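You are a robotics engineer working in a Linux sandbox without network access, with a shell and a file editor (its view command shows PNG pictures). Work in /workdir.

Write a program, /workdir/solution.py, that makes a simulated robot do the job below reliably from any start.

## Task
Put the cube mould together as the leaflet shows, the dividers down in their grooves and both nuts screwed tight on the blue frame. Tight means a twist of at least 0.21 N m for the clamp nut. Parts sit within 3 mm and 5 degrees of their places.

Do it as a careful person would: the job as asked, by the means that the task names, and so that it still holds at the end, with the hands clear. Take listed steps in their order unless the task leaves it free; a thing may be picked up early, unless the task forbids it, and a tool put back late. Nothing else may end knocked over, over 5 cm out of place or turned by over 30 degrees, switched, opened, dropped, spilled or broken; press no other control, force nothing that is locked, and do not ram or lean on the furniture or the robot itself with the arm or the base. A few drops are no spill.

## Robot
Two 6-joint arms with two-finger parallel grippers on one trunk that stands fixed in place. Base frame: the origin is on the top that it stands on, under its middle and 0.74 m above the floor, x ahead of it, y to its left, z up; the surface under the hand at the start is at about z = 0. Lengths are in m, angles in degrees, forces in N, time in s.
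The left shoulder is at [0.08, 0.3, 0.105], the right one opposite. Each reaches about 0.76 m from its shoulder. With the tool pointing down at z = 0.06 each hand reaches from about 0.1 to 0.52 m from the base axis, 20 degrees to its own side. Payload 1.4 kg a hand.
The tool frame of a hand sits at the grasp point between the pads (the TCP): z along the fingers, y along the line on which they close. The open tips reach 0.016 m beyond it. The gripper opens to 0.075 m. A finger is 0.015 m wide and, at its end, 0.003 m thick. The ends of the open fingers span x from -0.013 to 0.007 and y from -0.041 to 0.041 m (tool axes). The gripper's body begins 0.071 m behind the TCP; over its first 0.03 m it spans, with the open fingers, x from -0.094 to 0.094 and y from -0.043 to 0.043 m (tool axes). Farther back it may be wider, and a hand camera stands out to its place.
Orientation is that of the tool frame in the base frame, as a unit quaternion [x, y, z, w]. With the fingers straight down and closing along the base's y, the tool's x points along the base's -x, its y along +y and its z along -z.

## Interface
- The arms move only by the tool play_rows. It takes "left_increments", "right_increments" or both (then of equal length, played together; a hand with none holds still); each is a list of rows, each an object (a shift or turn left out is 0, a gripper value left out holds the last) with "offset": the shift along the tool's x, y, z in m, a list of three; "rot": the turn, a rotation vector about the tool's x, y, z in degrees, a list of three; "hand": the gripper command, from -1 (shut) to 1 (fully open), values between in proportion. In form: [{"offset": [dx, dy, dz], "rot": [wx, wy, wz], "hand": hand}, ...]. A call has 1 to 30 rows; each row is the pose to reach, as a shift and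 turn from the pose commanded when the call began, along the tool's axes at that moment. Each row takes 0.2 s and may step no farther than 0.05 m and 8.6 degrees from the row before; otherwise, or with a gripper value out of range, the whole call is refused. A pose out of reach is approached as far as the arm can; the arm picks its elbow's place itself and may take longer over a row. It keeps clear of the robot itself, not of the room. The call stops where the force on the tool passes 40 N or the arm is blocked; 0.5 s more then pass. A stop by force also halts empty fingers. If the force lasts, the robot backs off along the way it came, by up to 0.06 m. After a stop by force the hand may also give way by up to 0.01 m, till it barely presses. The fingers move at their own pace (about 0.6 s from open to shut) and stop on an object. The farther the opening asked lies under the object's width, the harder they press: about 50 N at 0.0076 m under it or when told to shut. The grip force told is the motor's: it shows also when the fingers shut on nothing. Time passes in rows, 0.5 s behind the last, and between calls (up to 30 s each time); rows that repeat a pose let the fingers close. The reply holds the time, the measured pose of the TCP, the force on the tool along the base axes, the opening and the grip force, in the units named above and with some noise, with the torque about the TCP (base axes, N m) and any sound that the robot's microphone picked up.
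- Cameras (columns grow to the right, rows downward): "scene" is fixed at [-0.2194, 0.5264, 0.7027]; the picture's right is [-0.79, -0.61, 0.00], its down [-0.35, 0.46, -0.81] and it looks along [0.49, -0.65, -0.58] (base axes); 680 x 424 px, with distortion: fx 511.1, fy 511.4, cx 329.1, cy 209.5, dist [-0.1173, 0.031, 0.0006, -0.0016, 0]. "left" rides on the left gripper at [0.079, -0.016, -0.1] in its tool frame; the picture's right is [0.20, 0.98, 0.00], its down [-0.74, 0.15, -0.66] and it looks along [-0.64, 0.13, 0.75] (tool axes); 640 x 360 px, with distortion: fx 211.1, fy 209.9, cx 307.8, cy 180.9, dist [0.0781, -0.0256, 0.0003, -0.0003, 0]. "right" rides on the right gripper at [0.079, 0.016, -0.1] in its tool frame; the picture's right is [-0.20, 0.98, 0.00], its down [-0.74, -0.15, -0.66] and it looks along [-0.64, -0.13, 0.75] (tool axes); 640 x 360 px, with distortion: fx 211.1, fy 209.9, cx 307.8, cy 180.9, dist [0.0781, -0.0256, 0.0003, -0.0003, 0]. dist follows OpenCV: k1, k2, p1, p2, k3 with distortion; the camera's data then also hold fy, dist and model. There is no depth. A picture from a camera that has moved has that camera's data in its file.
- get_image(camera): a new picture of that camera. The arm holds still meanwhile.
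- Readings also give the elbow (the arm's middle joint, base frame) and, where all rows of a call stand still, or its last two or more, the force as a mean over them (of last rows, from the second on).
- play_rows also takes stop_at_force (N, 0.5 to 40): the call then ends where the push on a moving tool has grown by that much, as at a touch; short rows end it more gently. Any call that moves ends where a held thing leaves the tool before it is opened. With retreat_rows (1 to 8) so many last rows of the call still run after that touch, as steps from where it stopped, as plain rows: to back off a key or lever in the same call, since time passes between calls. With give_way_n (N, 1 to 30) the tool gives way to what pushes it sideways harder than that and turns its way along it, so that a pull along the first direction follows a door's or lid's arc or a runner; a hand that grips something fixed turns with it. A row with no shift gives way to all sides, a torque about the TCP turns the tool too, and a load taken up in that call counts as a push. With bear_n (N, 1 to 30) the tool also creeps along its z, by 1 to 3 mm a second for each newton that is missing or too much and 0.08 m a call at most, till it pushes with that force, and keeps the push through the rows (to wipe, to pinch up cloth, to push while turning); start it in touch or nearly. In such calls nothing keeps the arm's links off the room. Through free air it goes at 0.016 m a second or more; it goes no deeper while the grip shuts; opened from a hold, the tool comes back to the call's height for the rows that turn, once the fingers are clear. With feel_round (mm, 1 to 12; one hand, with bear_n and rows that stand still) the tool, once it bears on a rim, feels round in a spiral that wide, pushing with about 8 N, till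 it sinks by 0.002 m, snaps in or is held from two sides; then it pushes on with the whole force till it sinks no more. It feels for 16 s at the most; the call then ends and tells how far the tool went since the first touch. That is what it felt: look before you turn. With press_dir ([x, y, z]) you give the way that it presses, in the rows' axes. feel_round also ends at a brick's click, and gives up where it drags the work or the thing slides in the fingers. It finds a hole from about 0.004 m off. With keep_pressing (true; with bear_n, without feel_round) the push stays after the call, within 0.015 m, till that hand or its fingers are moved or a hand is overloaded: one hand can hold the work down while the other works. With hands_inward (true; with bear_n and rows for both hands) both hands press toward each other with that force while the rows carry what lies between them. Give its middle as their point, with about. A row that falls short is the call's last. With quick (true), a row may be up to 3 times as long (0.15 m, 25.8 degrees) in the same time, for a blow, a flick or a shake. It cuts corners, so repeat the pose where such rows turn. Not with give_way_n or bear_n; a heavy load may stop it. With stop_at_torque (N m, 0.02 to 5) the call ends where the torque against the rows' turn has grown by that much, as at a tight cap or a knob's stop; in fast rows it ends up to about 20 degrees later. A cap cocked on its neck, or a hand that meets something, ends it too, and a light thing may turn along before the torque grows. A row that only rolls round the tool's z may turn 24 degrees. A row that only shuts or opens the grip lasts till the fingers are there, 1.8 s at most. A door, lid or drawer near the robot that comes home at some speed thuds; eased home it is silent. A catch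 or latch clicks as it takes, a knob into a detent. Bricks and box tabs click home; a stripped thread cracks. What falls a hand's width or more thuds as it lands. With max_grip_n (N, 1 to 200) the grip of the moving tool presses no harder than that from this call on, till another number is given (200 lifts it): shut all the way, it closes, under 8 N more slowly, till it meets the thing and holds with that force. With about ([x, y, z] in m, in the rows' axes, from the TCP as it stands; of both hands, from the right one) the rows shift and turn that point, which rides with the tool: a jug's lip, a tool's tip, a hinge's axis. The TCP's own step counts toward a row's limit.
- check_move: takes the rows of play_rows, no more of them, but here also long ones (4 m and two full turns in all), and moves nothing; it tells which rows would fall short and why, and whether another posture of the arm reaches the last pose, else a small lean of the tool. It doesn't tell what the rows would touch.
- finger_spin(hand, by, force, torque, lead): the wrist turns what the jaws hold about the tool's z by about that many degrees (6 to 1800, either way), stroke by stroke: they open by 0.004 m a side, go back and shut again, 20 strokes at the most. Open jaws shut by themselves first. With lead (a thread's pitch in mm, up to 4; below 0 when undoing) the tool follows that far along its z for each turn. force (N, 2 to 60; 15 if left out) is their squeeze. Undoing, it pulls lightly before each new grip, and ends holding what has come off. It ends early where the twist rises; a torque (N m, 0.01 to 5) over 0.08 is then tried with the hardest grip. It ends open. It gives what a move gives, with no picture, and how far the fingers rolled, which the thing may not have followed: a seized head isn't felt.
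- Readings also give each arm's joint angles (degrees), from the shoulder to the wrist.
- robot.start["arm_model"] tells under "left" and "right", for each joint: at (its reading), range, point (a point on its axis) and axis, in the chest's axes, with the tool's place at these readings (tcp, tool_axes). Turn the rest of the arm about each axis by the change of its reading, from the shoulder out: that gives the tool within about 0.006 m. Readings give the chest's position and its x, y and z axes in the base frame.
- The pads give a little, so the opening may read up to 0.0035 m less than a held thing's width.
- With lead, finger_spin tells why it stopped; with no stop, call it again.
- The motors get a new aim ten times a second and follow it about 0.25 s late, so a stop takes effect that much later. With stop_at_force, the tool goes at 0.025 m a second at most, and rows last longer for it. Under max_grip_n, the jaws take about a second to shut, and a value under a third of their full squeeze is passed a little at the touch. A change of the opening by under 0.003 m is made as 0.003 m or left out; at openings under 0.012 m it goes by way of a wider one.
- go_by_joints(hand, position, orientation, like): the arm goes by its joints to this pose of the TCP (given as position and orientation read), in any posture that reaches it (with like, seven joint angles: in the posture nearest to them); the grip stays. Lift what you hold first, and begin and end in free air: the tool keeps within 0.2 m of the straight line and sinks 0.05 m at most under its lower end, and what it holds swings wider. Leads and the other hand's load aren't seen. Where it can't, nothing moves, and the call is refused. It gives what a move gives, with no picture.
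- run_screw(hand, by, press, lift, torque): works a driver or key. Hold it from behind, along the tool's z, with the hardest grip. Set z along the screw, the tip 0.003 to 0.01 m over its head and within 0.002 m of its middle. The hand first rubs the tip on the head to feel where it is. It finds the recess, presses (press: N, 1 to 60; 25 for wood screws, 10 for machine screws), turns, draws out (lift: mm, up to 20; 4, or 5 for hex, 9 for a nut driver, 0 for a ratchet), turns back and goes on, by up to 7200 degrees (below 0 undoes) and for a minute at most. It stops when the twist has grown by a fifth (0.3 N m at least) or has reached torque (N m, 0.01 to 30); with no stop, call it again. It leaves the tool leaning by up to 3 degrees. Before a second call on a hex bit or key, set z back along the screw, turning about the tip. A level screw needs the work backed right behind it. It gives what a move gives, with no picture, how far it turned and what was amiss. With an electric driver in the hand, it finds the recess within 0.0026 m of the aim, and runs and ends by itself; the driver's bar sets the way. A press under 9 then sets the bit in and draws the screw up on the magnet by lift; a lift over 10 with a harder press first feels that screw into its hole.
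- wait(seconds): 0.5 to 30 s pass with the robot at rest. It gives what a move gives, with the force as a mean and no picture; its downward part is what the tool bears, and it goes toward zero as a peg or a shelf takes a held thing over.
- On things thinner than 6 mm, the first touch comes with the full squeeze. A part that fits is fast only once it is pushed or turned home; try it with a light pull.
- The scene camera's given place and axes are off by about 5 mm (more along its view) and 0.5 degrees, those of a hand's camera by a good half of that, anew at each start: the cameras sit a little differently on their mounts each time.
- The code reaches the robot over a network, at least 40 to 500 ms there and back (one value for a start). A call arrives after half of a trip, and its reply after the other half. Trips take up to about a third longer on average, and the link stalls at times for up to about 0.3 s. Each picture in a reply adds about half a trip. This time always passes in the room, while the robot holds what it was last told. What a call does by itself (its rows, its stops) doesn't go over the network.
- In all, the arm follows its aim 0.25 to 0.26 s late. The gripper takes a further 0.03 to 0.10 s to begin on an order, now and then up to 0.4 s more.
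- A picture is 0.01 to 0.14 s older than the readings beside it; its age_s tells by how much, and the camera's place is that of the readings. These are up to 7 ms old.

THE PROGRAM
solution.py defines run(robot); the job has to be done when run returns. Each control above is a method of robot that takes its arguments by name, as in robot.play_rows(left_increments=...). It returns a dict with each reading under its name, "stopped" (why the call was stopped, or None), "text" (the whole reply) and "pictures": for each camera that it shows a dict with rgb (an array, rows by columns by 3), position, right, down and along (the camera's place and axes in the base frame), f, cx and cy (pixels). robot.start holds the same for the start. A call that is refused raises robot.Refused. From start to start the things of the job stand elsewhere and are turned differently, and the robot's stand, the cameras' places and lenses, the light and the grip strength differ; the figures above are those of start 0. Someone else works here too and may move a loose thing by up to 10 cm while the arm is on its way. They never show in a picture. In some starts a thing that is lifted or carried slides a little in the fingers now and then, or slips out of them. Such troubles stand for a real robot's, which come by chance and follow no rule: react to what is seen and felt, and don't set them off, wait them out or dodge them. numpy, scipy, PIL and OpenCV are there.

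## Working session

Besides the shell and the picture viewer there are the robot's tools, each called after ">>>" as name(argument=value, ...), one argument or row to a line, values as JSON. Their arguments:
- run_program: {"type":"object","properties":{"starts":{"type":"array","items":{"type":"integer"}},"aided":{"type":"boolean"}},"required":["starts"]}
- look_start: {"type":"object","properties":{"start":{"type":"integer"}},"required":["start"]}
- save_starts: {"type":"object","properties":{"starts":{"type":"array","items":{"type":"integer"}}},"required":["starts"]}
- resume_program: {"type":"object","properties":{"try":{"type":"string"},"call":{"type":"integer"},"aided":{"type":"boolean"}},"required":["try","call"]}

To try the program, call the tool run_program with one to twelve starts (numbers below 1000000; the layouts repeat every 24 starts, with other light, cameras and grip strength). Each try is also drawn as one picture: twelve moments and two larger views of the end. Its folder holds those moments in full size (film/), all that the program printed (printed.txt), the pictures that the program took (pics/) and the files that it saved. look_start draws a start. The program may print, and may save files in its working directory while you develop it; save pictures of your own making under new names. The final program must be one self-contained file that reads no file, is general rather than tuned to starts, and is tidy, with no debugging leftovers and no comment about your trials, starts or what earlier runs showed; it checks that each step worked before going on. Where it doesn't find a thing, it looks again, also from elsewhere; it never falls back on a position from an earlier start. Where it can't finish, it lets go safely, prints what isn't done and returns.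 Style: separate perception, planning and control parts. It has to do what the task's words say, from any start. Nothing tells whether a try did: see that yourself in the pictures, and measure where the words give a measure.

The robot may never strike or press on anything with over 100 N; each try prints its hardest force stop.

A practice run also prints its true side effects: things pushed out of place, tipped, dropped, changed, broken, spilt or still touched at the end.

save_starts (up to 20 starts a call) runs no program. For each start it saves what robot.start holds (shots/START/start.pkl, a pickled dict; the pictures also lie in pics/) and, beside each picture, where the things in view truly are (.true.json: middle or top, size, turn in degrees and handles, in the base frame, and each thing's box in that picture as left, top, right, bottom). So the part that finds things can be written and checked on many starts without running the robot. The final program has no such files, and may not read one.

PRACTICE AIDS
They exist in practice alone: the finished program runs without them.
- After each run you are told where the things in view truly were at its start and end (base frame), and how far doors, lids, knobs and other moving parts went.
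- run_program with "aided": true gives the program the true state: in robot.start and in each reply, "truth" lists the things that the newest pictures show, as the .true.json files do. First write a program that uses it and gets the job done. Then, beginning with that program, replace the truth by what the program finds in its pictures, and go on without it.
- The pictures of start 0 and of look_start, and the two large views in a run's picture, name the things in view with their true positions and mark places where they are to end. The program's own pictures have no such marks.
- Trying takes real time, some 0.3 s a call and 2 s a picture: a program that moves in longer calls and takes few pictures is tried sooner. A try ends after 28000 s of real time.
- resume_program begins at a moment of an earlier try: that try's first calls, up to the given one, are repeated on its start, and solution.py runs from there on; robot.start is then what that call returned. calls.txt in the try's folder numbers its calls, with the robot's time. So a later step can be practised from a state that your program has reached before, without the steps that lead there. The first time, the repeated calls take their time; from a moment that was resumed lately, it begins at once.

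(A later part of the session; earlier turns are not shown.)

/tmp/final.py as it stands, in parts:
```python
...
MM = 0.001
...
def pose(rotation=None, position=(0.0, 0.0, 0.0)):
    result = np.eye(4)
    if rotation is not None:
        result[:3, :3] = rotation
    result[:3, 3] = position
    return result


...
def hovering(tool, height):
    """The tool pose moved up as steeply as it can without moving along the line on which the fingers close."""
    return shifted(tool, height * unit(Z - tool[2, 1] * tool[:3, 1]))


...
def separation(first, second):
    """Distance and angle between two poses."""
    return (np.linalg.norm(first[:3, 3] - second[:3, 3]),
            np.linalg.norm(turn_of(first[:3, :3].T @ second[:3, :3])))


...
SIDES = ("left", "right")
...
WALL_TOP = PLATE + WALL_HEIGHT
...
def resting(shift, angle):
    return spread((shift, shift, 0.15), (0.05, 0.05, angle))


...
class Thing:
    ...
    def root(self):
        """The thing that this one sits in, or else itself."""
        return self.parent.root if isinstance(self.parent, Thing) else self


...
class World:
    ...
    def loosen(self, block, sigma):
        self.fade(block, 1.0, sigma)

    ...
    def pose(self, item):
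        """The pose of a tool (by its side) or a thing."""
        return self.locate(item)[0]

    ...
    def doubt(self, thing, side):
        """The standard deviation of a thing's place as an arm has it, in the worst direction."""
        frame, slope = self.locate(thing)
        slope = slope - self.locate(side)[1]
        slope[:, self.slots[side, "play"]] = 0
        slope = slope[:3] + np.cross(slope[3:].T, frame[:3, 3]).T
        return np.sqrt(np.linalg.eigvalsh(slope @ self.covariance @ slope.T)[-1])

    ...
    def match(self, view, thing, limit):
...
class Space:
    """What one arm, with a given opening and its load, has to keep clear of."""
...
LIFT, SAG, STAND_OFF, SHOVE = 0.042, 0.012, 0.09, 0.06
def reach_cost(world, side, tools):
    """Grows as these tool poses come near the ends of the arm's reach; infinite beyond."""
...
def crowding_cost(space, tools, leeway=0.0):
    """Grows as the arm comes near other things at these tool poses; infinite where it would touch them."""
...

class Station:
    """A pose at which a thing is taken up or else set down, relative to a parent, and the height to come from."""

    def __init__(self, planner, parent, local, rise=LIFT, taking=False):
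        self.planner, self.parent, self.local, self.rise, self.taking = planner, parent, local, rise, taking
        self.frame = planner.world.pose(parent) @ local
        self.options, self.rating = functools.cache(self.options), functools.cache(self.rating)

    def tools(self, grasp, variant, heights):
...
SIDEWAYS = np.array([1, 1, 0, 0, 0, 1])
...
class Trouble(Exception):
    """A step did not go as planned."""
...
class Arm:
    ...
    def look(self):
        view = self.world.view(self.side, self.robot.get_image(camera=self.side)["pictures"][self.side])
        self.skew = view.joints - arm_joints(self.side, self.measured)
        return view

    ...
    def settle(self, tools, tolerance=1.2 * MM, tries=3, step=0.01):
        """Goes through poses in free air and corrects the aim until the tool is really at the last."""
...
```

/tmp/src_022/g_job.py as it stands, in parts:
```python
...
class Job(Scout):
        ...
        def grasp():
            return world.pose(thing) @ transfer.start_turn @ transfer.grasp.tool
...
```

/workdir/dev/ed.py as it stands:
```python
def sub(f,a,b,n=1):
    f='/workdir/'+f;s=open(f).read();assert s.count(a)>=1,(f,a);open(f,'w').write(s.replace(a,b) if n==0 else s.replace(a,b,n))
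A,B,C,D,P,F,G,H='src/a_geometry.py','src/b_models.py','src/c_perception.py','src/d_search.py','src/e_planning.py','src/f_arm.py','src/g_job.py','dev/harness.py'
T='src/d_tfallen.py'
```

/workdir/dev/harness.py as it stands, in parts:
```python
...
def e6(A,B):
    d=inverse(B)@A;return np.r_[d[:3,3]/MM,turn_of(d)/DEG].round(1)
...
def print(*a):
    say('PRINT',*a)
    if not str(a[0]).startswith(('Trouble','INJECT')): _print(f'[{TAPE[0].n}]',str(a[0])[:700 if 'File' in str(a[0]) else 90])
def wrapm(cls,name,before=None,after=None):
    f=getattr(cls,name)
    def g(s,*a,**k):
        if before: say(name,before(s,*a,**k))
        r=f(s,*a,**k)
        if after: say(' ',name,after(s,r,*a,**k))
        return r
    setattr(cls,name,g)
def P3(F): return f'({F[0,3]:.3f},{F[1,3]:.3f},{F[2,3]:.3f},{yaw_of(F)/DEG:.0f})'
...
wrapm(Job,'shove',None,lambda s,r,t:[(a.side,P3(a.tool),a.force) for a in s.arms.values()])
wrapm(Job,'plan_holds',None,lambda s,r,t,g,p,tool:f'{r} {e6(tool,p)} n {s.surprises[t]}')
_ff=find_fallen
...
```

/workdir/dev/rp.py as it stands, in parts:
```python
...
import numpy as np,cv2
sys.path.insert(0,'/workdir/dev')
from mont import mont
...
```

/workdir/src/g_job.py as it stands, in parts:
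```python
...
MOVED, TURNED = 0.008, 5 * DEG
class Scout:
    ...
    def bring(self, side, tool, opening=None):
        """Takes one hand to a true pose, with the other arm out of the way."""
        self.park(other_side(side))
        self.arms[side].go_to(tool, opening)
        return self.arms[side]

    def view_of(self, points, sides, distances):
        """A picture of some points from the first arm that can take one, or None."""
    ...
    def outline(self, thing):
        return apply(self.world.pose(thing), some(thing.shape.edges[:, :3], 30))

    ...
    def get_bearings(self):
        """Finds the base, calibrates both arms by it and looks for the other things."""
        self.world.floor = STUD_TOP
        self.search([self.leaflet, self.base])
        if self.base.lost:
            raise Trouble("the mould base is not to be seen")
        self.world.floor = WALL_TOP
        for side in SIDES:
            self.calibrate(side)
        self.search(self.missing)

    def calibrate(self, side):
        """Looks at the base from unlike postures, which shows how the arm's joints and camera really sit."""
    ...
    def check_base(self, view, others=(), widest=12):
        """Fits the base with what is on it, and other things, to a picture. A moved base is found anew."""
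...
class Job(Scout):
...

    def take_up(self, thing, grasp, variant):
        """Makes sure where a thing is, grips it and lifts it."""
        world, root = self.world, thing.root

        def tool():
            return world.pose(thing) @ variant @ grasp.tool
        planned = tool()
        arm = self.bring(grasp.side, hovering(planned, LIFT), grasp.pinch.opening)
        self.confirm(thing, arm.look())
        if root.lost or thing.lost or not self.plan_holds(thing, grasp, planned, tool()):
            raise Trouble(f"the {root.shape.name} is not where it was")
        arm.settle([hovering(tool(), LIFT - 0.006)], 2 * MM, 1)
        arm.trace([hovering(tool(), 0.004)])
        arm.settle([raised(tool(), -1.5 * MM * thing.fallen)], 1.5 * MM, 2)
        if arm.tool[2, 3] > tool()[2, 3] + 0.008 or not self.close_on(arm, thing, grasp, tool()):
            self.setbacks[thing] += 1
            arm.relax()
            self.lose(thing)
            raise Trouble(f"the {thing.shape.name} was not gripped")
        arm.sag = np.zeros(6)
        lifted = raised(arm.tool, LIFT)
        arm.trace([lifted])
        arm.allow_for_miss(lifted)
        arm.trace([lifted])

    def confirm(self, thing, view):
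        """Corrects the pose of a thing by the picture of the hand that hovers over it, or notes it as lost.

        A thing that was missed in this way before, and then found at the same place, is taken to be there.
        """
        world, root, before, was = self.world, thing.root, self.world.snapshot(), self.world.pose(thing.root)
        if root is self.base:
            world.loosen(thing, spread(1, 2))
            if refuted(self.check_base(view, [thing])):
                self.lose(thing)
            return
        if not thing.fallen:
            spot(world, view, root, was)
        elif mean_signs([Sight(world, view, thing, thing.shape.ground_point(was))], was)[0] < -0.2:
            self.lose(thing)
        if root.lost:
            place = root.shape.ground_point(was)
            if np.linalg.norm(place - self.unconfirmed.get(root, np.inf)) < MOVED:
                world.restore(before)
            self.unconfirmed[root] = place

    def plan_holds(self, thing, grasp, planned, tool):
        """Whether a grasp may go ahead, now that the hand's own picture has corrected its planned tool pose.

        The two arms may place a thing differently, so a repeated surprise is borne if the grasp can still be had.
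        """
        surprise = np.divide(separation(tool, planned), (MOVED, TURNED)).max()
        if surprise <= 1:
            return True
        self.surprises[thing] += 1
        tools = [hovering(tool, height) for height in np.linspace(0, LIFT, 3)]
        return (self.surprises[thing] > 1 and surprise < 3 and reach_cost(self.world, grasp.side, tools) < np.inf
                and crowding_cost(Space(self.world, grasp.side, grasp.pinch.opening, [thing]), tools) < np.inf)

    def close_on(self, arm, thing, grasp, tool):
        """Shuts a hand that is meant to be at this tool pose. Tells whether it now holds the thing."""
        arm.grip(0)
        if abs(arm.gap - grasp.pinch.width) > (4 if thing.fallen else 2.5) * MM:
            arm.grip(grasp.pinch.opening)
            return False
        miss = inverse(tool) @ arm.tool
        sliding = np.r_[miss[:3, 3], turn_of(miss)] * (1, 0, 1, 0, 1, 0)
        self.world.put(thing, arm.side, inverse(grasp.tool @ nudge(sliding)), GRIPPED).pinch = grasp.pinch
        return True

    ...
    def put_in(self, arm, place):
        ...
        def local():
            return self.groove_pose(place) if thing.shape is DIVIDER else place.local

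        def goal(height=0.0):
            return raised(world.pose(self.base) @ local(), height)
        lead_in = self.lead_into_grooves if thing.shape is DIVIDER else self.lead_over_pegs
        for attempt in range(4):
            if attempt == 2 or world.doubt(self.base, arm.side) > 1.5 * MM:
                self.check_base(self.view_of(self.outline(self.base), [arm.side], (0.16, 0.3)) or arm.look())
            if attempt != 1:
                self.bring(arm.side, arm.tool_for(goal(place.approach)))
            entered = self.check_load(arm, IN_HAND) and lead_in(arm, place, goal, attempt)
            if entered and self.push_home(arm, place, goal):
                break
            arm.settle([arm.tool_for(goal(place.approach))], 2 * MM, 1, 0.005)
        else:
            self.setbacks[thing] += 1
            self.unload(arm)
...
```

```bash
cd /workdir; grep -E "Trouble|plan_holds|calibrate|spot|tighten|hold " runs/052_start250/log.txt | cut -c1-170
```

```text
[9]   spot scene nut (0.548,0.234,0.000,-0)  
[11]   spot left wall (0.403,0.202,-0.000,89)  
[11]   spot left nut (0.294,0.144,0.000,0)  
[11]   spot left wall (0.403,0.201,-0.000,88)  [ 0.4  1.2 -0.  -0.   0.  -0. ]
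[11]   spot left nut (0.293,0.144,0.000,0)  [ 0.3 -0.2 -0.   0.   0.   0. ]
[14]   spot right leaflet (0.592,-0.107,0.000,-98)  
[14]   spot right base (0.319,-0.022,-0.000,68)  
[14]   spot right frame (0.455,-0.383,-0.000,-6)  
[14]   spot right holder (0.246,-0.358,-0.000,81)  
[14]   spot right leaflet (0.593,-0.112,-0.000,-98)  [ 0.1 -0.5  0.  -0.  -0.   0.1]
[21]   spot left wall (0.219,0.239,0.000,-106)  
[23]   calibrate ('left', array([ 0.1,  1.3, -0.2, -0.1,  1.4, -0.5]))
[26]   spot right base (0.276,-0.080,0.000,73)  [-36.3  10.8  -0.   -0.   -0.   -0.2]
[32]   calibrate ('right', array([ 0.3,  2.9, -0.7,  3.3,  0.6,  2. ]))
[34]   spot right frame (0.457,-0.399,0.000,-2)  [-5.4 -9.1  0.   0.   0.  -0.6]
[36]   spot right holder (0.247,-0.382,0.000,85)  [-3.9  3.9  0.1  0.   0.  -0.5]
[40]   spot left nut (0.546,0.252,0.000,0)  [-1.6 17.7  0.   0.  -0.   0. ]
[44]   spot left wall (0.219,0.248,0.000,-107)  [-1.1 -0.1  0.1 -0.  -0.  -0.3]
[44] hold wall left cost 0.1 -> base (0.000,0.033,0.012,0) up [0. 0. 1.]
[47]   spot left wall (0.423,0.226,-0.000,89)  [ 2.1 -2.9 -0.   0.   0.  -0.1]
[47]   plan_holds True [ 2.1  3.  -0.2  0.  -0.   0.1] n 0
[59]   spot left base (0.296,-0.043,0.000,72)  [34.9 -5.5 -0.   0.   0.  -0.6]
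[76] hold wall left cost 0.4 -> base (0.000,-0.033,0.012,180) up [0. 0. 1.]
[79]   spot left wall (0.217,0.247,0.000,-106)  [ 0.6 -0.9  0.   0.  -0.   0.1]
[79]   plan_holds True [-0.6 -0.9  0.1 -0.  -0.  -0.1] n 0
[111] hold divider right cost 0.3 -> base (-0.084,0.000,0.012,0) up [0. 0. 1.]
[114]   spot right holder (0.251,-0.383,-0.000,86)  [-1.4 -3.8 -0.  -0.  -0.   0.5]
[114]   plan_holds True [-3.2 -1.2  0.3  0.   0.1 -0.7] n 0
[123]   spot right base (0.276,-0.093,0.000,73)  [-54.2   3.5   0.1  -0.   -0.    0.4]
[125]   spot right base (0.278,-0.080,0.000,73)  [12.3  1.6  0.  -0.   0.   0. ]
[128]   spot right base (0.280,-0.073,0.000,73)  [19.5  0.9  0.  -0.   0.   0.1]
[128] PRINT Trouble: the mould base is not where it was
[129] hold divider right cost 0.2 -> base (-0.084,0.000,0.012,0) up [0. 0. 1.]
[153] hold divider right cost 0.2 -> base (-0.028,0.000,0.012,0) up [0. 0. 1.]
[155]   spot right holder (0.248,-0.387,0.000,86)  [-4.6  2.   0.   0.  -0.  -0.1]
[155]   plan_holds True [ 2.  -4.6 -0.4  0.4 -0.1 -0.1] n 0
[187] hold divider right cost 0.2 -> base (0.028,0.000,0.012,0) up [0. 0. 1.]
[189]   spot right holder (0.249,-0.383,0.000,85)  [ 2.9 -0.9 -0.   0.   0.  -0.1]
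[189]   plan_holds True [-0.9  2.9  0.2 -0.1  0.   0. ] n 0
[219] hold divider right cost 0.6 -> base (0.084,0.000,0.012,0) up [0. 0. 1.]
[221]   spot right holder (0.247,-0.384,0.000,86)  [-0.7  1.3  0.  -0.   0.   0.1]
[221]   plan_holds True [ 1.3 -0.7 -0.3  0.1 -0.  -0.2] n 0
[250] hold frame right cost 0.4 -> base (0.000,0.000,0.062,0) up [0. 0. 1.]
[252]   spot right frame (0.442,-0.495,-0.000,-0)  [-10.7 -97.8  -0.   -0.    0.    2.1]
[252]   plan_holds False [  9.5 -97.8   0.    0.    0.   -2.1] n 1
[252] PRINT Trouble: the frame is not where it was
[254] hold frame right cost 0.3 -> base (0.000,0.000,0.062,0) up [0. 0. 1.]
[256]   spot right frame (0.443,-0.495,-0.000,-0)  [ 1.2 -0.1  0.   0.  -0.  -0.2]
[256]   plan_holds True [-1.3 -0.1 -0.  -0.  -0.   0.2] n 1
[283] hold nut left cost 0.4 -> base (0.120,0.000,0.082,0) up [0. 0. 1.]
[286]   spot left nut (0.546,0.253,0.000,-0)  [-0.1  1.6 -0.  -0.   0.  -0. ]
[286]   plan_holds True [ 0.1  1.6 -0.   0.   0.   0. ] n 0
[298]   spot left base 0.0 0.0 
[305]   spot right base (0.281,-0.075,0.000,73)  
[308]   spot left base (0.294,-0.043,-0.000,72)  [33.9 -2.4 -0.  -0.   0.  -0.6]
[308] PRINT Trouble: the mould base is not where it was
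[309] hold nut left cost 0.0 -> base (0.120,0.000,0.082,0) up [0. 0. 1.]
[330] hold nut right cost 1.4 -> base (-0.120,0.000,0.082,0) up [0. 0. 1.]
[334]   spot right nut (0.294,0.134,0.000,0)  [-13.5 -32.9   0.   -0.    0.    0. ]
[334]   plan_holds False [ 32.2  -4.8 -14.3   0.    0.   -0. ] n 1
[334] PRINT Trouble: the nut is not where it was
[335] hold nut left cost 1.5 -> base (-0.120,0.000,0.082,0) up [0. 0. 1.]
[338]   spot left nut (0.308,0.167,0.000,0)  [13.7 32.9  0.   0.  -0.  -0. ]
[338]   plan_holds False [ 27.4  19.2 -12.2  -0.    0.    0. ] n 2
[338] PRINT Trouble: the nut is not where it was
[339] hold nut right cost 1.4 -> base (-0.120,0.000,0.082,0) up [0. 0. 1.]
[343]   spot right nut (0.294,0.134,0.000,0)  [-13.4 -33.1  -0.   -0.    0.   -0. ]
[343]   plan_holds False [ 32.3  -4.9 -14.4   0.    0.   -0. ] n 3
[343] PRINT Trouble: the nut is not where it was
[344] hold nut left cost 1.5 -> base (-0.120,0.000,0.082,0) up [0. 0. 1.]
[347]   spot left nut (0.308,0.167,0.000,0)  [13.9 32.9  0.   0.  -0.  -0. ]
[347]   plan_holds False [ 27.4  19.4 -12.2  -0.    0.    0. ] n 4
[347] PRINT Trouble: the nut is not where it was
[348] hold nut right cost 1.4 -> base (-0.120,0.000,0.082,0) up [0. 0. 1.]
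[352]   spot right nut (0.294,0.134,0.000,0)  [-14.  -32.6  -0.   -0.   -0.   -0. ]
[352]   plan_holds False [ 32.2  -4.2 -14.3   0.    0.   -0. ] n 5
[352] PRINT Trouble: the nut is not where it was
[353] hold nut left cost 1.5 -> base (-0.120,0.000,0.082,0) up [0. 0. 1.]
[356]   spot left nut (0.308,0.167,0.000,0)  [14.1 32.7  0.   0.   0.   0. ]
[356]   plan_holds False [ 27.2  19.6 -12.1  -0.    0.   -0. ] n 6
[356] PRINT Trouble: the nut is not where it was
[357] hold nut right cost 1.5 -> base (-0.120,0.000,0.082,0) up [0. 0. 1.]
[361]   spot right nut (0.294,0.134,0.000,0)  [-13.7 -32.6  -0.   -0.    0.    0. ]
[361]   plan_holds False [ 32.   -4.4 -14.2   0.    0.   -0. ] n 7
[361] PRINT Trouble: the nut is not where it was
[362] hold nut left cost 1.5 -> base (-0.120,0.000,0.082,0) up [0. 0. 1.]
[365]   spot left nut (0.308,0.167,0.000,0)  [13.6 32.4  0.   0.  -0.  -0. ]
[365]   plan_holds False [ 27.  19. -12.  -0.   0.   0.] n 8
[365] PRINT Trouble: the nut is not where it was
[366] hold nut right cost 1.4 -> base (-0.120,0.000,0.082,0) up [0. 0. 1.]
[370]   spot right nut (0.294,0.134,0.000,-0)  [-13.8 -32.8   0.   -0.    0.   -0. ]
[370]   plan_holds False [ 32.2  -4.4 -14.4   0.    0.    0. ] n 9
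[370] PRINT Trouble: the nut is not where it was
[371] hold nut left cost 1.5 -> base (-0.120,0.000,0.082,0) up [0. 0. 1.]
[374]   spot left nut (0.308,0.166,0.000,0)  [13.9 32.7  0.   0.   0.   0. ]
[374]   plan_holds False [ 27.2  19.3 -12.1  -0.    0.   -0. ] n 10
[374] PRINT Trouble: the nut is not where it was
[375] hold nut right cost 1.4 -> base (-0.120,0.000,0.082,0) up [0. 0. 1.]
[379]   spot right nut (0.295,0.134,0.000,0)  [-13.2 -32.7  -0.   -0.    0.    0. ]
[379]   plan_holds False [ 31.9  -4.9 -14.2  -0.    0.   -0. ] n 11
[379] PRINT Trouble: the nut is not where it was
[380] hold nut left cost 1.5 -> base (-0.120,0.000,0.082,0) up [0. 0. 1.]
[383]   spot left nut (0.308,0.166,0.000,0)  [13.2 32.6  0.   0.  -0.  -0. ]
[383]   plan_holds False [ 27.2  18.7 -12.1  -0.    0.    0. ] n 12
[383] PRINT Trouble: the nut is not where it was
[384] hold nut right cost 1.4 -> base (-0.120,0.000,0.082,0) up [0. 0. 1.]
[388]   spot right nut (0.295,0.134,0.000,0)  [-13.  -32.6  -0.   -0.    0.    0. ]
[388]   plan_holds False [ 31.7  -5.1 -14.1   0.    0.   -0. ] n 13
[388] PRINT Trouble: the nut is not where it was
[389] hold nut left cost 1.5 -> base (-0.120,0.000,0.082,0) up [0. 0. 1.]
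[393]   spot left nut (0.308,0.166,0.000,0)  [13.2 32.4  0.   0.  -0.  -0. ]
[393]   plan_holds False [ 27.   18.6 -12.   -0.    0.    0. ] n 14
[393] PRINT Trouble: the nut is not where it was
[394] hold nut right cost 1.4 -> base (-0.120,0.000,0.082,0) up [0. 0. 1.]
[398]   spot right nut 0.0 0.0 
[398] PRINT Trouble: the nut is not where it was
[406]   spot left nut (0.309,0.165,-0.000,0)  
[406]   spot left nut (0.308,0.165,-0.000,0)  [-0.1  0.  -0.  -0.  -0.   0. ]
[406] hold nut right cost 1.4 -> base (-0.120,0.000,0.082,0) up [0. 0. 1.]
[410]   spot right nut 0.0 0.0 
[410]   plan_holds True [0. 0. 0. 0. 0. 0.] n 14
[419] PRINT Trouble: the nut was not gripped
[436]   spot left nut (0.304,0.135,0.000,-73)  [-1.1 -0.2  0.   0.   0.   0. ]
[436] hold nut left cost 1.5 -> base (-0.120,0.000,0.082,0) up [0. 0. 1.]
[438]   spot left nut (0.305,0.134,0.000,-73)  [ 1.1  0.7  0.   0.   0.  -0.3]
[438]   plan_holds True [-1.   0.7  0.4  0.1  0.   0.3] n 14
[465]   spot right base 0.0 0.0 
[472]   spot right base (0.280,-0.074,-0.000,73)  
[472] PRINT Trouble: the mould base is not where it was
[555]   spot left base (0.293,-0.042,-0.000,72)  [35.1 -2.2 -0.  -0.   0.  -0.5]
[555] PRINT Trouble: the mould base is not where it was
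[572]   spot left base (0.293,-0.040,-0.000,72)  [ 1.3  0.6 -0.1 -0.   0.   0.1]
[601]   spot left base (0.294,-0.041,-0.000,72)  [ 0.5 -0.4 -0.  -0.   0.   0. ]
[626]   spot left base (0.294,-0.041,-0.000,72)  [-0.4 -0.2 -0.  -0.   0.   0. ]
[643]   spot left base (0.294,-0.041,-0.000,72)  [-0.  -0.1 -0.  -0.   0.  -0.1]
[649]   spot right base 0.0 0.0 
[656]   spot right base (0.281,-0.074,0.000,73)  
[656] PRINT Trouble: the mould base is not where it was
[678]   tighten (True, np.float64(0.43))
[682]   spot left base (0.293,-0.041,-0.000,-108)  [ 35.4  -1.2  -0.1   0.    0.  179.4]
[682] PRINT Trouble: the mould base is not where it was
[688]   spot right base 0.0 0.0 
[695]   spot right base (0.280,-0.075,0.000,-107)  
[695] PRINT Trouble: the mould base is not where it was
[720]   tighten (True, np.float64(0.51))
[724]   spot left base (0.293,-0.041,0.000,-108)  [-35.3   1.9  -0.    0.   -0.   -0.7]
[724] PRINT Trouble: the mould base is not where it was
[774]   tighten (True, np.float64(0.48))
[779]   spot right base (0.281,-0.074,-0.000,73)  [  35.    -1.7   -0.     0.    -0.  -179.5]
[779] PRINT Trouble: the mould base is not where it was
[785]   spot left base (0.293,-0.042,-0.000,72)  [34.1 -1.9 -0.  -0.   0.  -0.6]
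[785] PRINT Trouble: the mould base is not where it was
[815]   tighten (True, np.float64(0.52))
```

```bash
cd /workdir; python3 - <<'E'
import glob,re,numpy as np
n=0
for f in sorted(glob.glob('runs/0[2-5]*/log.txt')):
    if int(f[5:8])<28: continue
    n+=1;out=[]
    for l in open(f):
        m=re.match(r'\[(\d+)\]\s+spot (\w+) base \((.*?)\)\s+\[(.*?)\]',l)
        if m:
            v=np.array(m[4].split(),float)
            if np.hypot(*v[:2])>8: out.append(f'{m[1]}{m[2][0]}:{np.hypot(*v[:2]):.0f}')
    if out: print(f[5:-8],' '.join(out[:14]))
print(n)
E
sed -n 1,32p runs/052_start250/log.txt | cut -c1-150
```

```text
031_start176 20r:9
031_start177 20r:17 48l:14 79r:13
032_start189 24r:10
035_start209 20r:37
036_start96052 20r:31 90l:20 282r:8 383r:14
044_start229 16l:19
052_start250 26r:38 59l:35 123r:54 125r:12 128r:20 308l:34 555l:35 682l:35 724l:35 779r:35 785l:34
140
[4] search ['leaflet', 'base']
[9]   spot scene nut (0.548,0.234,0.000,-0)  
[11]   spot left wall (0.403,0.202,-0.000,89)  
[11]   spot left nut (0.294,0.144,0.000,0)  
[11]   spot left wall (0.403,0.201,-0.000,88)  [ 0.4  1.2 -0.  -0.   0.  -0. ]
[11]   spot left nut (0.293,0.144,0.000,0)  [ 0.3 -0.2 -0.   0.   0.   0. ]
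[14]   spot right leaflet (0.592,-0.107,0.000,-98)  
[14]   spot right base (0.319,-0.022,-0.000,68)  
[14]   spot right frame (0.455,-0.383,-0.000,-6)  
[14]   spot right holder (0.246,-0.358,-0.000,81)  
[14]   spot right leaflet (0.593,-0.112,-0.000,-98)  [ 0.1 -0.5  0.  -0.  -0.   0.1]
[14]   search ['wall']
[17]   check_base base:118/118 
[19]   check_base base:166/166 
[21]   check_base base:179/179 
[21]   spot left wall (0.219,0.239,0.000,-106)  
[23]   check_base base:150/150 
[23]   calibrate ('left', array([ 0.1,  1.3, -0.2, -0.1,  1.4, -0.5]))
[26]   spot right base (0.276,-0.080,0.000,73)  [-36.3  10.8  -0.   -0.   -0.   -0.2]
[26]   check_base base:111/192 
[28]   check_base base:191/191 
[30]   check_base base:160/160 
[32]   check_base base:161/164 
[32]   calibrate ('right', array([ 0.3,  2.9, -0.7,  3.3,  0.6,  2. ]))
[32] search []
[32]   search []
[32] search []
[32]   search []
[34]   spot right frame (0.457,-0.399,0.000,-2)  [-5.4 -9.1  0.   0.   0.  -0.6]
[36]   spot right holder (0.247,-0.382,0.000,85)  [-3.9  3.9  0.1  0.   0.  -0.5]
[40]   spot left nut (0.546,0.252,0.000,0)  [-1.6 17.7  0.   0.  -0.   0. ]
[44]   spot left wall (0.219,0.248,0.000,-107)  [-1.1 -0.1  0.1 -0.  -0.  -0.3]
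```

```bash
cd /workdir; export OMP_NUM_THREADS=1; cat > /tmp/e4.py <<'E'
import sys,re;sys.path.insert(0,'/workdir/dev')
from ed import *
s=open('/workdir/'+G).read()
a=s.index("    def plan_holds(");b=s.index("    def close_on(self")
s=s[:a]+s[b:]
a=s.index("    def take_up(");b=s.index("        arm.settle([hovering(tool(), LIFT - 0.006)]")
s=s[:a]+'''    def take_up(self, thing, grasp, variant):
        """Makes sure where a thing is, grips it and lifts it."""
        def tool():
            return self.world.pose(thing) @ variant @ grasp.tool
        arm = self.hover_over(thing, grasp, tool)
'''+s[b:]
open('/workdir/'+G,'w').write(s)
sub(G,'''    def confirm(self, thing, view):''','''    def hover_over(self, thing, grasp, tool):
        """Brings the open hand over a thing and checks that the thing lies as the plan has it. Returns the arm.

        The two arms may place a thing differently, so after the first surprise the hand follows it, if it can.
        """
        for _ in range(2):
            planned = tool()
            arm = self.bring(grasp.side, hovering(planned, LIFT), grasp.pinch.opening)
            self.confirm(thing, arm.look())
            if thing.lost or thing.root.lost:
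                break
            shift, angle = separation(tool(), planned)
            if shift <= MOVED and angle <= TURNED:
                return arm
            self.surprises[thing] += 1
            if self.surprises[thing] == 1 or not can_take(self.world, thing, grasp, tool()):
                break
        raise Trouble(f"the {thing.root.shape.name} is not where it was")

    def confirm(self, thing, view):''')
sub(P,'''class Station:''','''def can_take(world, thing, grasp, tool):
    """Whether the open hand can come down to this tool pose."""
    tools = [hovering(tool, height) for height in np.linspace(0, LIFT, 3)]
    return (reach_cost(world, grasp.side, tools) < np.inf
            and crowding_cost(Space(world, grasp.side, grasp.pinch.opening, [thing]), tools) < np.inf)


class Station:''')
sub(G,'''        self.world.floor = WALL_TOP
        for side in SIDES:
            self.calibrate(side)''','''        self.world.floor = WALL_TOP
        # A first glimpse may be far off, which must not be taken for an error of the arms.
        self.world.loosen(self.base, resting(40, 15) * SIDEWAYS)
        for side in SIDES:
            self.calibrate(side)''')
sub(G,'''                self.check_base(self.view_of(self.outline(self.base), [arm.side], (0.16, 0.3)) or arm.look())
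''','''                view = self.view_of(self.outline(self.base), [arm.side], (0.16, 0.3))
                self.check_base(view or arm.look(), widest=35)
''')
sub(H,"""wrapm(Job,'plan_holds',None,lambda s,r,t,g,p,tool:f'{r} {e6(tool,p)} n {s.surprises[t]}')""","""wrapm(Scout,'get_bearings',None,lambda s,r:(P3(s.world.pose(s.base)),[round(s.world.doubt(s.base,x)/MM,1) for x in SIDES]))""")
E
python3 /tmp/e4.py; dev/mk.sh; awk 'length>120' /tmp/final.py; grep -n "def take_up" -A42 src/g_job.py
```

```text
403:    def take_up(self, thing, grasp, variant):
404-        """Makes sure where a thing is, grips it and lifts it."""
405-        def tool():
406-            return self.world.pose(thing) @ variant @ grasp.tool
407-        arm = self.hover_over(thing, grasp, tool)
408-        arm.settle([hovering(tool(), LIFT - 0.006)], 2 * MM, 1)
409-        arm.trace([hovering(tool(), 0.004)])
410-        arm.settle([raised(tool(), -1.5 * MM * thing.fallen)], 1.5 * MM, 2)
411-        if arm.tool[2, 3] > tool()[2, 3] + 0.008 or not self.close_on(arm, thing, grasp, tool()):
412-            self.setbacks[thing] += 1
413-            arm.relax()
414-            self.lose(thing)
415-            raise Trouble(f"the {thing.shape.name} was not gripped")
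416-        arm.sag = np.zeros(6)
417-        lifted = raised(arm.tool, LIFT)
418-        arm.trace([lifted])
419-        arm.allow_for_miss(lifted)
420-        arm.trace([lifted])
421-
422-    def hover_over(self, thing, grasp, tool):
423-        """Brings the open hand over a thing and checks that the thing lies as the plan has it. Returns the arm.
424-
425-        The two arms may place a thing differently, so after the first surprise the hand follows it, if it can.
426-        """
427-        for _ in range(2):
428-            planned = tool()
429-            arm = self.bring(grasp.side, hovering(planned, LIFT), grasp.pinch.opening)
430-            self.confirm(thing, arm.look())
431-            if thing.lost or thing.root.lost:
432-                break
433-            shift, angle = separation(tool(), planned)
434-            if shift <= MOVED and angle <= TURNED:
435-                return arm
436-            self.surprises[thing] += 1
437-            if self.surprises[thing] == 1 or not can_take(self.world, thing, grasp, tool()):
438-                break
439-        raise Trouble(f"the {thing.root.shape.name} is not where it was")
440-
441-    def confirm(self, thing, view):
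442-        """Corrects the pose of a thing by the picture of the hand that hovers over it, or notes it as lost.
443-
444-        A thing that was missed in this way before, and then found at the same place, is taken to be there.
445-        """
```

```bash
cd /workdir; ls; cat dev/mk.sh; cat /tmp/sum.sh; wc -l src/*.py solution.py /tmp/final.py; diff /tmp/final.py dev/final_051.py
```

```text
dev
pics
runs
shots
solution.py
src
start0
tools_show.py
#!/bin/bash
cd /workdir; for f in src/*.py; do cat $f; echo; echo; done | python3 -c "import sys,re;print(re.sub(r\"\\n{4,}\",\"\\n\\n\\n\",sys.stdin.read()).rstrip())" > /tmp/final.py; cat /tmp/final.py dev/harness.py "$@" > solution.py; python3 -c "import ast;ast.parse(open('solution.py').read())"
#!/bin/bash
cd /workdir
for d in runs/$1_start*; do echo "$(basename $d | sed 's/.*start//'): $(grep -E 'Trouble|SOUND' $d/log.txt | sed -E 's/PRINT Trouble: //;s/the //g;s/(left|right) arm was stopped: stopped in row [0-9]+ \((left|right) hand\): //;s/held thing left.*/SLIP/;s/is not where it was/moved/' | cut -c1-60 | tr '\n' ';') tw $(grep ' tighten' $d/log.txt | sed -E 's/.*\((True|False), (np.float64\()?([-0-9.]*|None).*/\3/' | cut -c2-4| tr '\n' ' ')"; done; date
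   212 src/a_geometry.py
   301 src/b_models.py
   368 src/c_perception.py
   261 src/d_search.py
   154 src/d_tfallen.py
   551 src/e_planning.py
   195 src/f_arm.py
   789 src/g_job.py
  2924 solution.py
  2837 /tmp/final.py
  8592 total
1595,1601d1594
< def can_take(world, thing, grasp, tool):
<     """Whether the open hand can come down to this tool pose."""
<     tools = [hovering(tool, height) for height in np.linspace(0, LIFT, 3)]
<     return (reach_cost(world, grasp.side, tools) < np.inf
<             and crowding_cost(Space(world, grasp.side, grasp.pinch.opening, [thing]), tools) < np.inf)
< 
< 
2054c2047
< MOVED, TURNED = 0.008, 5 * DEG
---
> MOVED = 0.008
2149,2150d2141
<         # A first glimpse may be far off, which must not be taken for an error of the arms.
<         self.world.loosen(self.base, resting(40, 15) * SIDEWAYS)
2355,2356c2346
<         self.steps, self.twists, self.unconfirmed = mould_places(), {}, {}
<         self.setbacks, self.surprises = collections.Counter(), collections.Counter()
---
>         self.steps, self.twists, self.unconfirmed, self.setbacks = mould_places(), {}, {}, collections.Counter()
2452a2443,2444
>         world, root = self.world, thing.root
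> 
2454,2455c2446,2452
<             return self.world.pose(thing) @ variant @ grasp.tool
<         arm = self.hover_over(thing, grasp, tool)
---
>             return world.pose(thing) @ variant @ grasp.tool
>         planned = tool()
>         arm = self.bring(grasp.side, hovering(planned, LIFT), grasp.pinch.opening)
>         self.confirm(thing, arm.look())
>         shift, angle = separation(tool(), planned)
>         if root.lost or thing.lost or shift > MOVED or angle > 5 * DEG:
>             raise Trouble(f"the {root.shape.name} is not where it was")
2470,2488d2466
<     def hover_over(self, thing, grasp, tool):
<         """Brings the open hand over a thing and checks that the thing lies as the plan has it. Returns the arm.
< 
<         The two arms may place a thing differently, so after the first surprise the hand follows it, if it can.
<         """
<         for _ in range(2):
<             planned = tool()
<             arm = self.bring(grasp.side, hovering(planned, LIFT), grasp.pinch.opening)
<             self.confirm(thing, arm.look())
<             if thing.lost or thing.root.lost:
<                 break
<             shift, angle = separation(tool(), planned)
<             if shift <= MOVED and angle <= TURNED:
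<                 return arm
<             self.surprises[thing] += 1
<             if self.surprises[thing] == 1 or not can_take(self.world, thing, grasp, tool()):
<                 break
<         raise Trouble(f"the {thing.root.shape.name} is not where it was")
< 
2611,2612c2589
<                 view = self.view_of(self.outline(self.base), [arm.side], (0.16, 0.3))
<                 self.check_base(view or arm.look(), widest=35)
---
>                 self.check_base(self.view_of(self.outline(self.base), [arm.side], (0.16, 0.3)) or arm.look())
```

>>> run_program(
  starts=[250,209,177,96052],
)

```text
start 250: the program ran to its end; ended at 1352 s after 592 calls; force stops 0; side effects: none; picture: runs/053_start250/film.png
truly, at the start (base frame, m): mould base middle [0.295, -0.058, 0.047], turned 72.0 degrees; grooved wall middle [0.42, 0.206, 0.025], turned 89.0 degrees; grooved wall middle [0.217, 0.229, 0.025], turned -106.0 degrees; mould divider middle [0.264, -0.302, 0.035], turned -95.0 degrees; mould divider middle [0.26, -0.346, 0.035], turned -95.0 degrees; mould divider middle [0.257, -0.39, 0.035], turned -95.0 degrees; mould divider middle [0.253, -0.433, 0.035], turned -95.0 degrees; filling frame middle [0.468, -0.38, 0.006], turned -3.0 degrees; clamp nut middle [0.309, 0.149, 0.008], turned 120.0 degrees; clamp nut middle [0.546, 0.235, 0.008], turned 31.0 degrees; divider holder middle [0.259, -0.368, 0.011], turned -95.0 degrees; leaflet middle [0.572, -0.098, 0.133], turned -92.0 degrees
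truly, at the end (base frame, m): mould base middle [0.295, -0.058, 0.047], turned 72.0 degrees; grooved wall middle [0.264, -0.049, 0.037], turned 72.0 degrees; grooved wall middle [0.327, -0.068, 0.037], turned -108.0 degrees; mould divider middle [0.303, -0.032, 0.037], turned -108.0 degrees; mould divider middle [0.32, 0.022, 0.037], turned -108.0 degrees; filling frame middle [0.295, -0.058, 0.068], turned 72.0 degrees; clamp nut middle [0.332, 0.056, 0.082], turned -97.0 degrees; divider holder middle [0.259, -0.368, 0.011], turned -95.0 degrees
[592] The mould is assembled.

start 209: the program ran to its end; ended at 1333 s after 601 calls; force stops 0; side effects: none; picture: runs/053_start209/film.png
truly, at the start (base frame, m): mould base middle [0.241, -0.12, 0.047], turned 161.0 degrees; grooved wall middle [0.388, 0.213, 0.025], turned 70.0 degrees; grooved wall middle [0.215, 0.289, 0.025], turned 103.0 degrees; mould divider middle [0.237, -0.269, 0.035], turned -99.0 degrees; mould divider middle [0.23, -0.313, 0.035], turned -99.0 degrees; mould divider middle [0.223, -0.356, 0.035], turned -99.0 degrees; filling frame middle [0.461, -0.39, 0.006], turned 174.0 degrees; clamp nut middle [0.353, 0.047, 0.008], turned -42.0 degrees; clamp nut middle [0.23, 0.074, 0.008], turned 164.0 degrees; divider holder middle [0.226, -0.335, 0.011], turned -99.0 degrees; leaflet middle [0.557, -0.074, 0.133], turned -91.0 degrees
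truly, at the end (base frame, m): mould base middle [0.241, -0.12, 0.047], turned 161.0 degrees; grooved wall middle [0.252, -0.088, 0.037], turned -19.0 degrees; grooved wall middle [0.231, -0.151, 0.037], turned 161.0 degrees; mould divider middle [0.268, -0.128, 0.037], turned -20.0 degrees; mould divider middle [0.215, -0.11, 0.037], turned -19.0 degrees; mould divider middle [0.321, -0.146, 0.037], turned -19.0 degrees; filling frame middle [0.241, -0.12, 0.068], turned 161.0 degrees; clamp nut middle [0.355, -0.159, 0.082], turned 121.0 degrees; clamp nut middle [0.128, -0.081, 0.082], turned 174.0 degrees; divider holder middle [0.226, -0.335, 0.011], turned -99.0 degrees
[601] The mould is assembled.

start 177: the program ran to its end; ended at 1440 s after 561 calls; force stops 0; side effects: none; picture: runs/053_start177/film.png
truly, at the start (base frame, m): mould base middle [0.239, -0.02, 0.047], turned 83.0 degrees; grooved wall middle [0.369, 0.382, 0.025], turned 113.0 degrees; grooved wall middle [0.109, 0.064, 0.025], turned 95.0 degrees; mould divider middle [0.231, -0.216, 0.035], turned -73.0 degrees; mould divider middle [0.243, -0.258, 0.035], turned -73.0 degrees; mould divider middle [0.256, -0.301, 0.035], turned -73.0 degrees; mould divider middle [0.268, -0.343, 0.035], turned -73.0 degrees; filling frame middle [0.458, -0.369, 0.006], turned -71.0 degrees; clamp nut middle [0.403, 0.089, 0.008], turned -95.0 degrees; divider holder middle [0.249, -0.279, 0.011], turned -73.0 degrees; leaflet middle [0.559, 0.001, 0.133], turned -90.0 degrees
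truly, at the end (base frame, m): mould base middle [0.239, -0.02, 0.047], turned 83.0 degrees; grooved wall middle [0.272, -0.024, 0.037], turned -97.0 degrees; grooved wall middle [0.207, -0.016, 0.037], turned 83.0 degrees; mould divider middle [0.229, -0.104, 0.037], turned -97.0 degrees; mould divider middle [0.236, -0.048, 0.037], turned -96.0 degrees; mould divider middle [0.243, 0.008, 0.037], turned -97.0 degrees; mould divider middle [0.249, 0.063, 0.037], turned -97.0 degrees; filling frame middle [0.239, -0.021, 0.068], turned 83.0 degrees; clamp nut middle [0.225, -0.139, 0.082], turned -166.0 degrees; clamp nut middle [0.254, 0.099, 0.082], turned -101.0 degrees; divider holder middle [0.249, -0.279, 0.011], turned -74.0 degrees
[561] The mould is assembled.

start 96052: the program ran to its end; ended at 1378 s after 606 calls; force stops 0; side effects: none; picture: runs/053_start96052/film.png
truly, at the start (base frame, m): mould base middle [0.238, -0.1, 0.047], turned 157.0 degrees; grooved wall middle [0.351, 0.144, 0.025], turned -119.0 degrees; grooved wall middle [0.229, 0.213, 0.025], turned 104.0 degrees; mould divider middle [0.256, -0.283, 0.035], turned -81.0 degrees; mould divider middle [0.263, -0.326, 0.035], turned -81.0 degrees; mould divider middle [0.27, -0.37, 0.035], turned -81.0 degrees; mould divider middle [0.276, -0.413, 0.035], turned -81.0 degrees; filling frame middle [0.42, -0.514, 0.006], turned -176.0 degrees; clamp nut middle [0.091, 0.128, 0.008], turned 178.0 degrees; divider holder middle [0.266, -0.348, 0.011], turned -81.0 degrees; leaflet middle [0.546, -0.078, 0.133], turned -93.0 degrees
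truly, at the end (base frame, m): mould base middle [0.238, -0.1, 0.047], turned 157.0 degrees; grooved wall middle [0.251, -0.07, 0.037], turned -23.0 degrees; grooved wall middle [0.225, -0.131, 0.037], turned 157.0 degrees; mould divider middle [0.264, -0.111, 0.037], turned -23.0 degrees; mould divider middle [0.212, -0.089, 0.037], turned -24.0 degrees; mould divider middle [0.315, -0.133, 0.037], turned -24.0 degrees; filling frame middle [0.238, -0.101, 0.068], turned 157.0 degrees; clamp nut middle [0.128, -0.053, 0.082], turned -163.0 degrees; clamp nut middle [0.348, -0.148, 0.082], turned 74.0 degrees; divider holder middle [0.266, -0.348, 0.011], turned -81.0 degrees
[606] The mould is assembled.
```

```bash
cd /workdir; /tmp/sum.sh 053; for d in runs/053_start*; do echo $d; grep -E "spot .* base|get_bearings|Trouble" $d/log.txt | cut -c1-220 | head -8; done
```

```text
177:  tw .44 .64 .61 .64 
209:  tw .49 .55 .5 .43 
250:  tw .45 .5 .49 .48 
96052:  tw .51 .56 .54 .51 
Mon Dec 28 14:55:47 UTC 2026
runs/053_start177
[0]   spot scene base (0.234,-0.021,0.000,83)  
[26]   get_bearings ('(0.236,-0.022,0.000,83)', [np.float64(7.3), np.float64(1.1)])
runs/053_start209
[0]   spot scene base (0.236,-0.132,-0.000,-19)  
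[26]   get_bearings ('(0.243,-0.116,0.000,-18)', [np.float64(10.8), np.float64(1.6)])
runs/053_start250
[14]   spot right base (0.319,-0.021,-0.000,68)  
[43]   get_bearings ('(0.289,-0.064,0.000,71)', [np.float64(2.2), np.float64(4.5)])
[410]   spot left base (0.287,-0.060,0.000,72)  [ 0.8  1.5 -0.1 -0.   0.   0. ]
[436]   spot left base (0.288,-0.060,0.000,72)  [ 0.5 -0.  -0.  -0.   0.  -0. ]
[461]   spot left base (0.288,-0.061,0.000,72)  [ 0.4  0.  -0.  -0.   0.   0. ]
[478]   spot left base (0.289,-0.060,0.000,72)  [ 0.5 -0.1 -0.  -0.   0.   0. ]
runs/053_start96052
[0]   spot scene base (0.243,-0.104,0.000,-23)  
[26]   get_bearings ('(0.241,-0.102,0.000,-24)', [np.float64(7.2), np.float64(1.4)])
```

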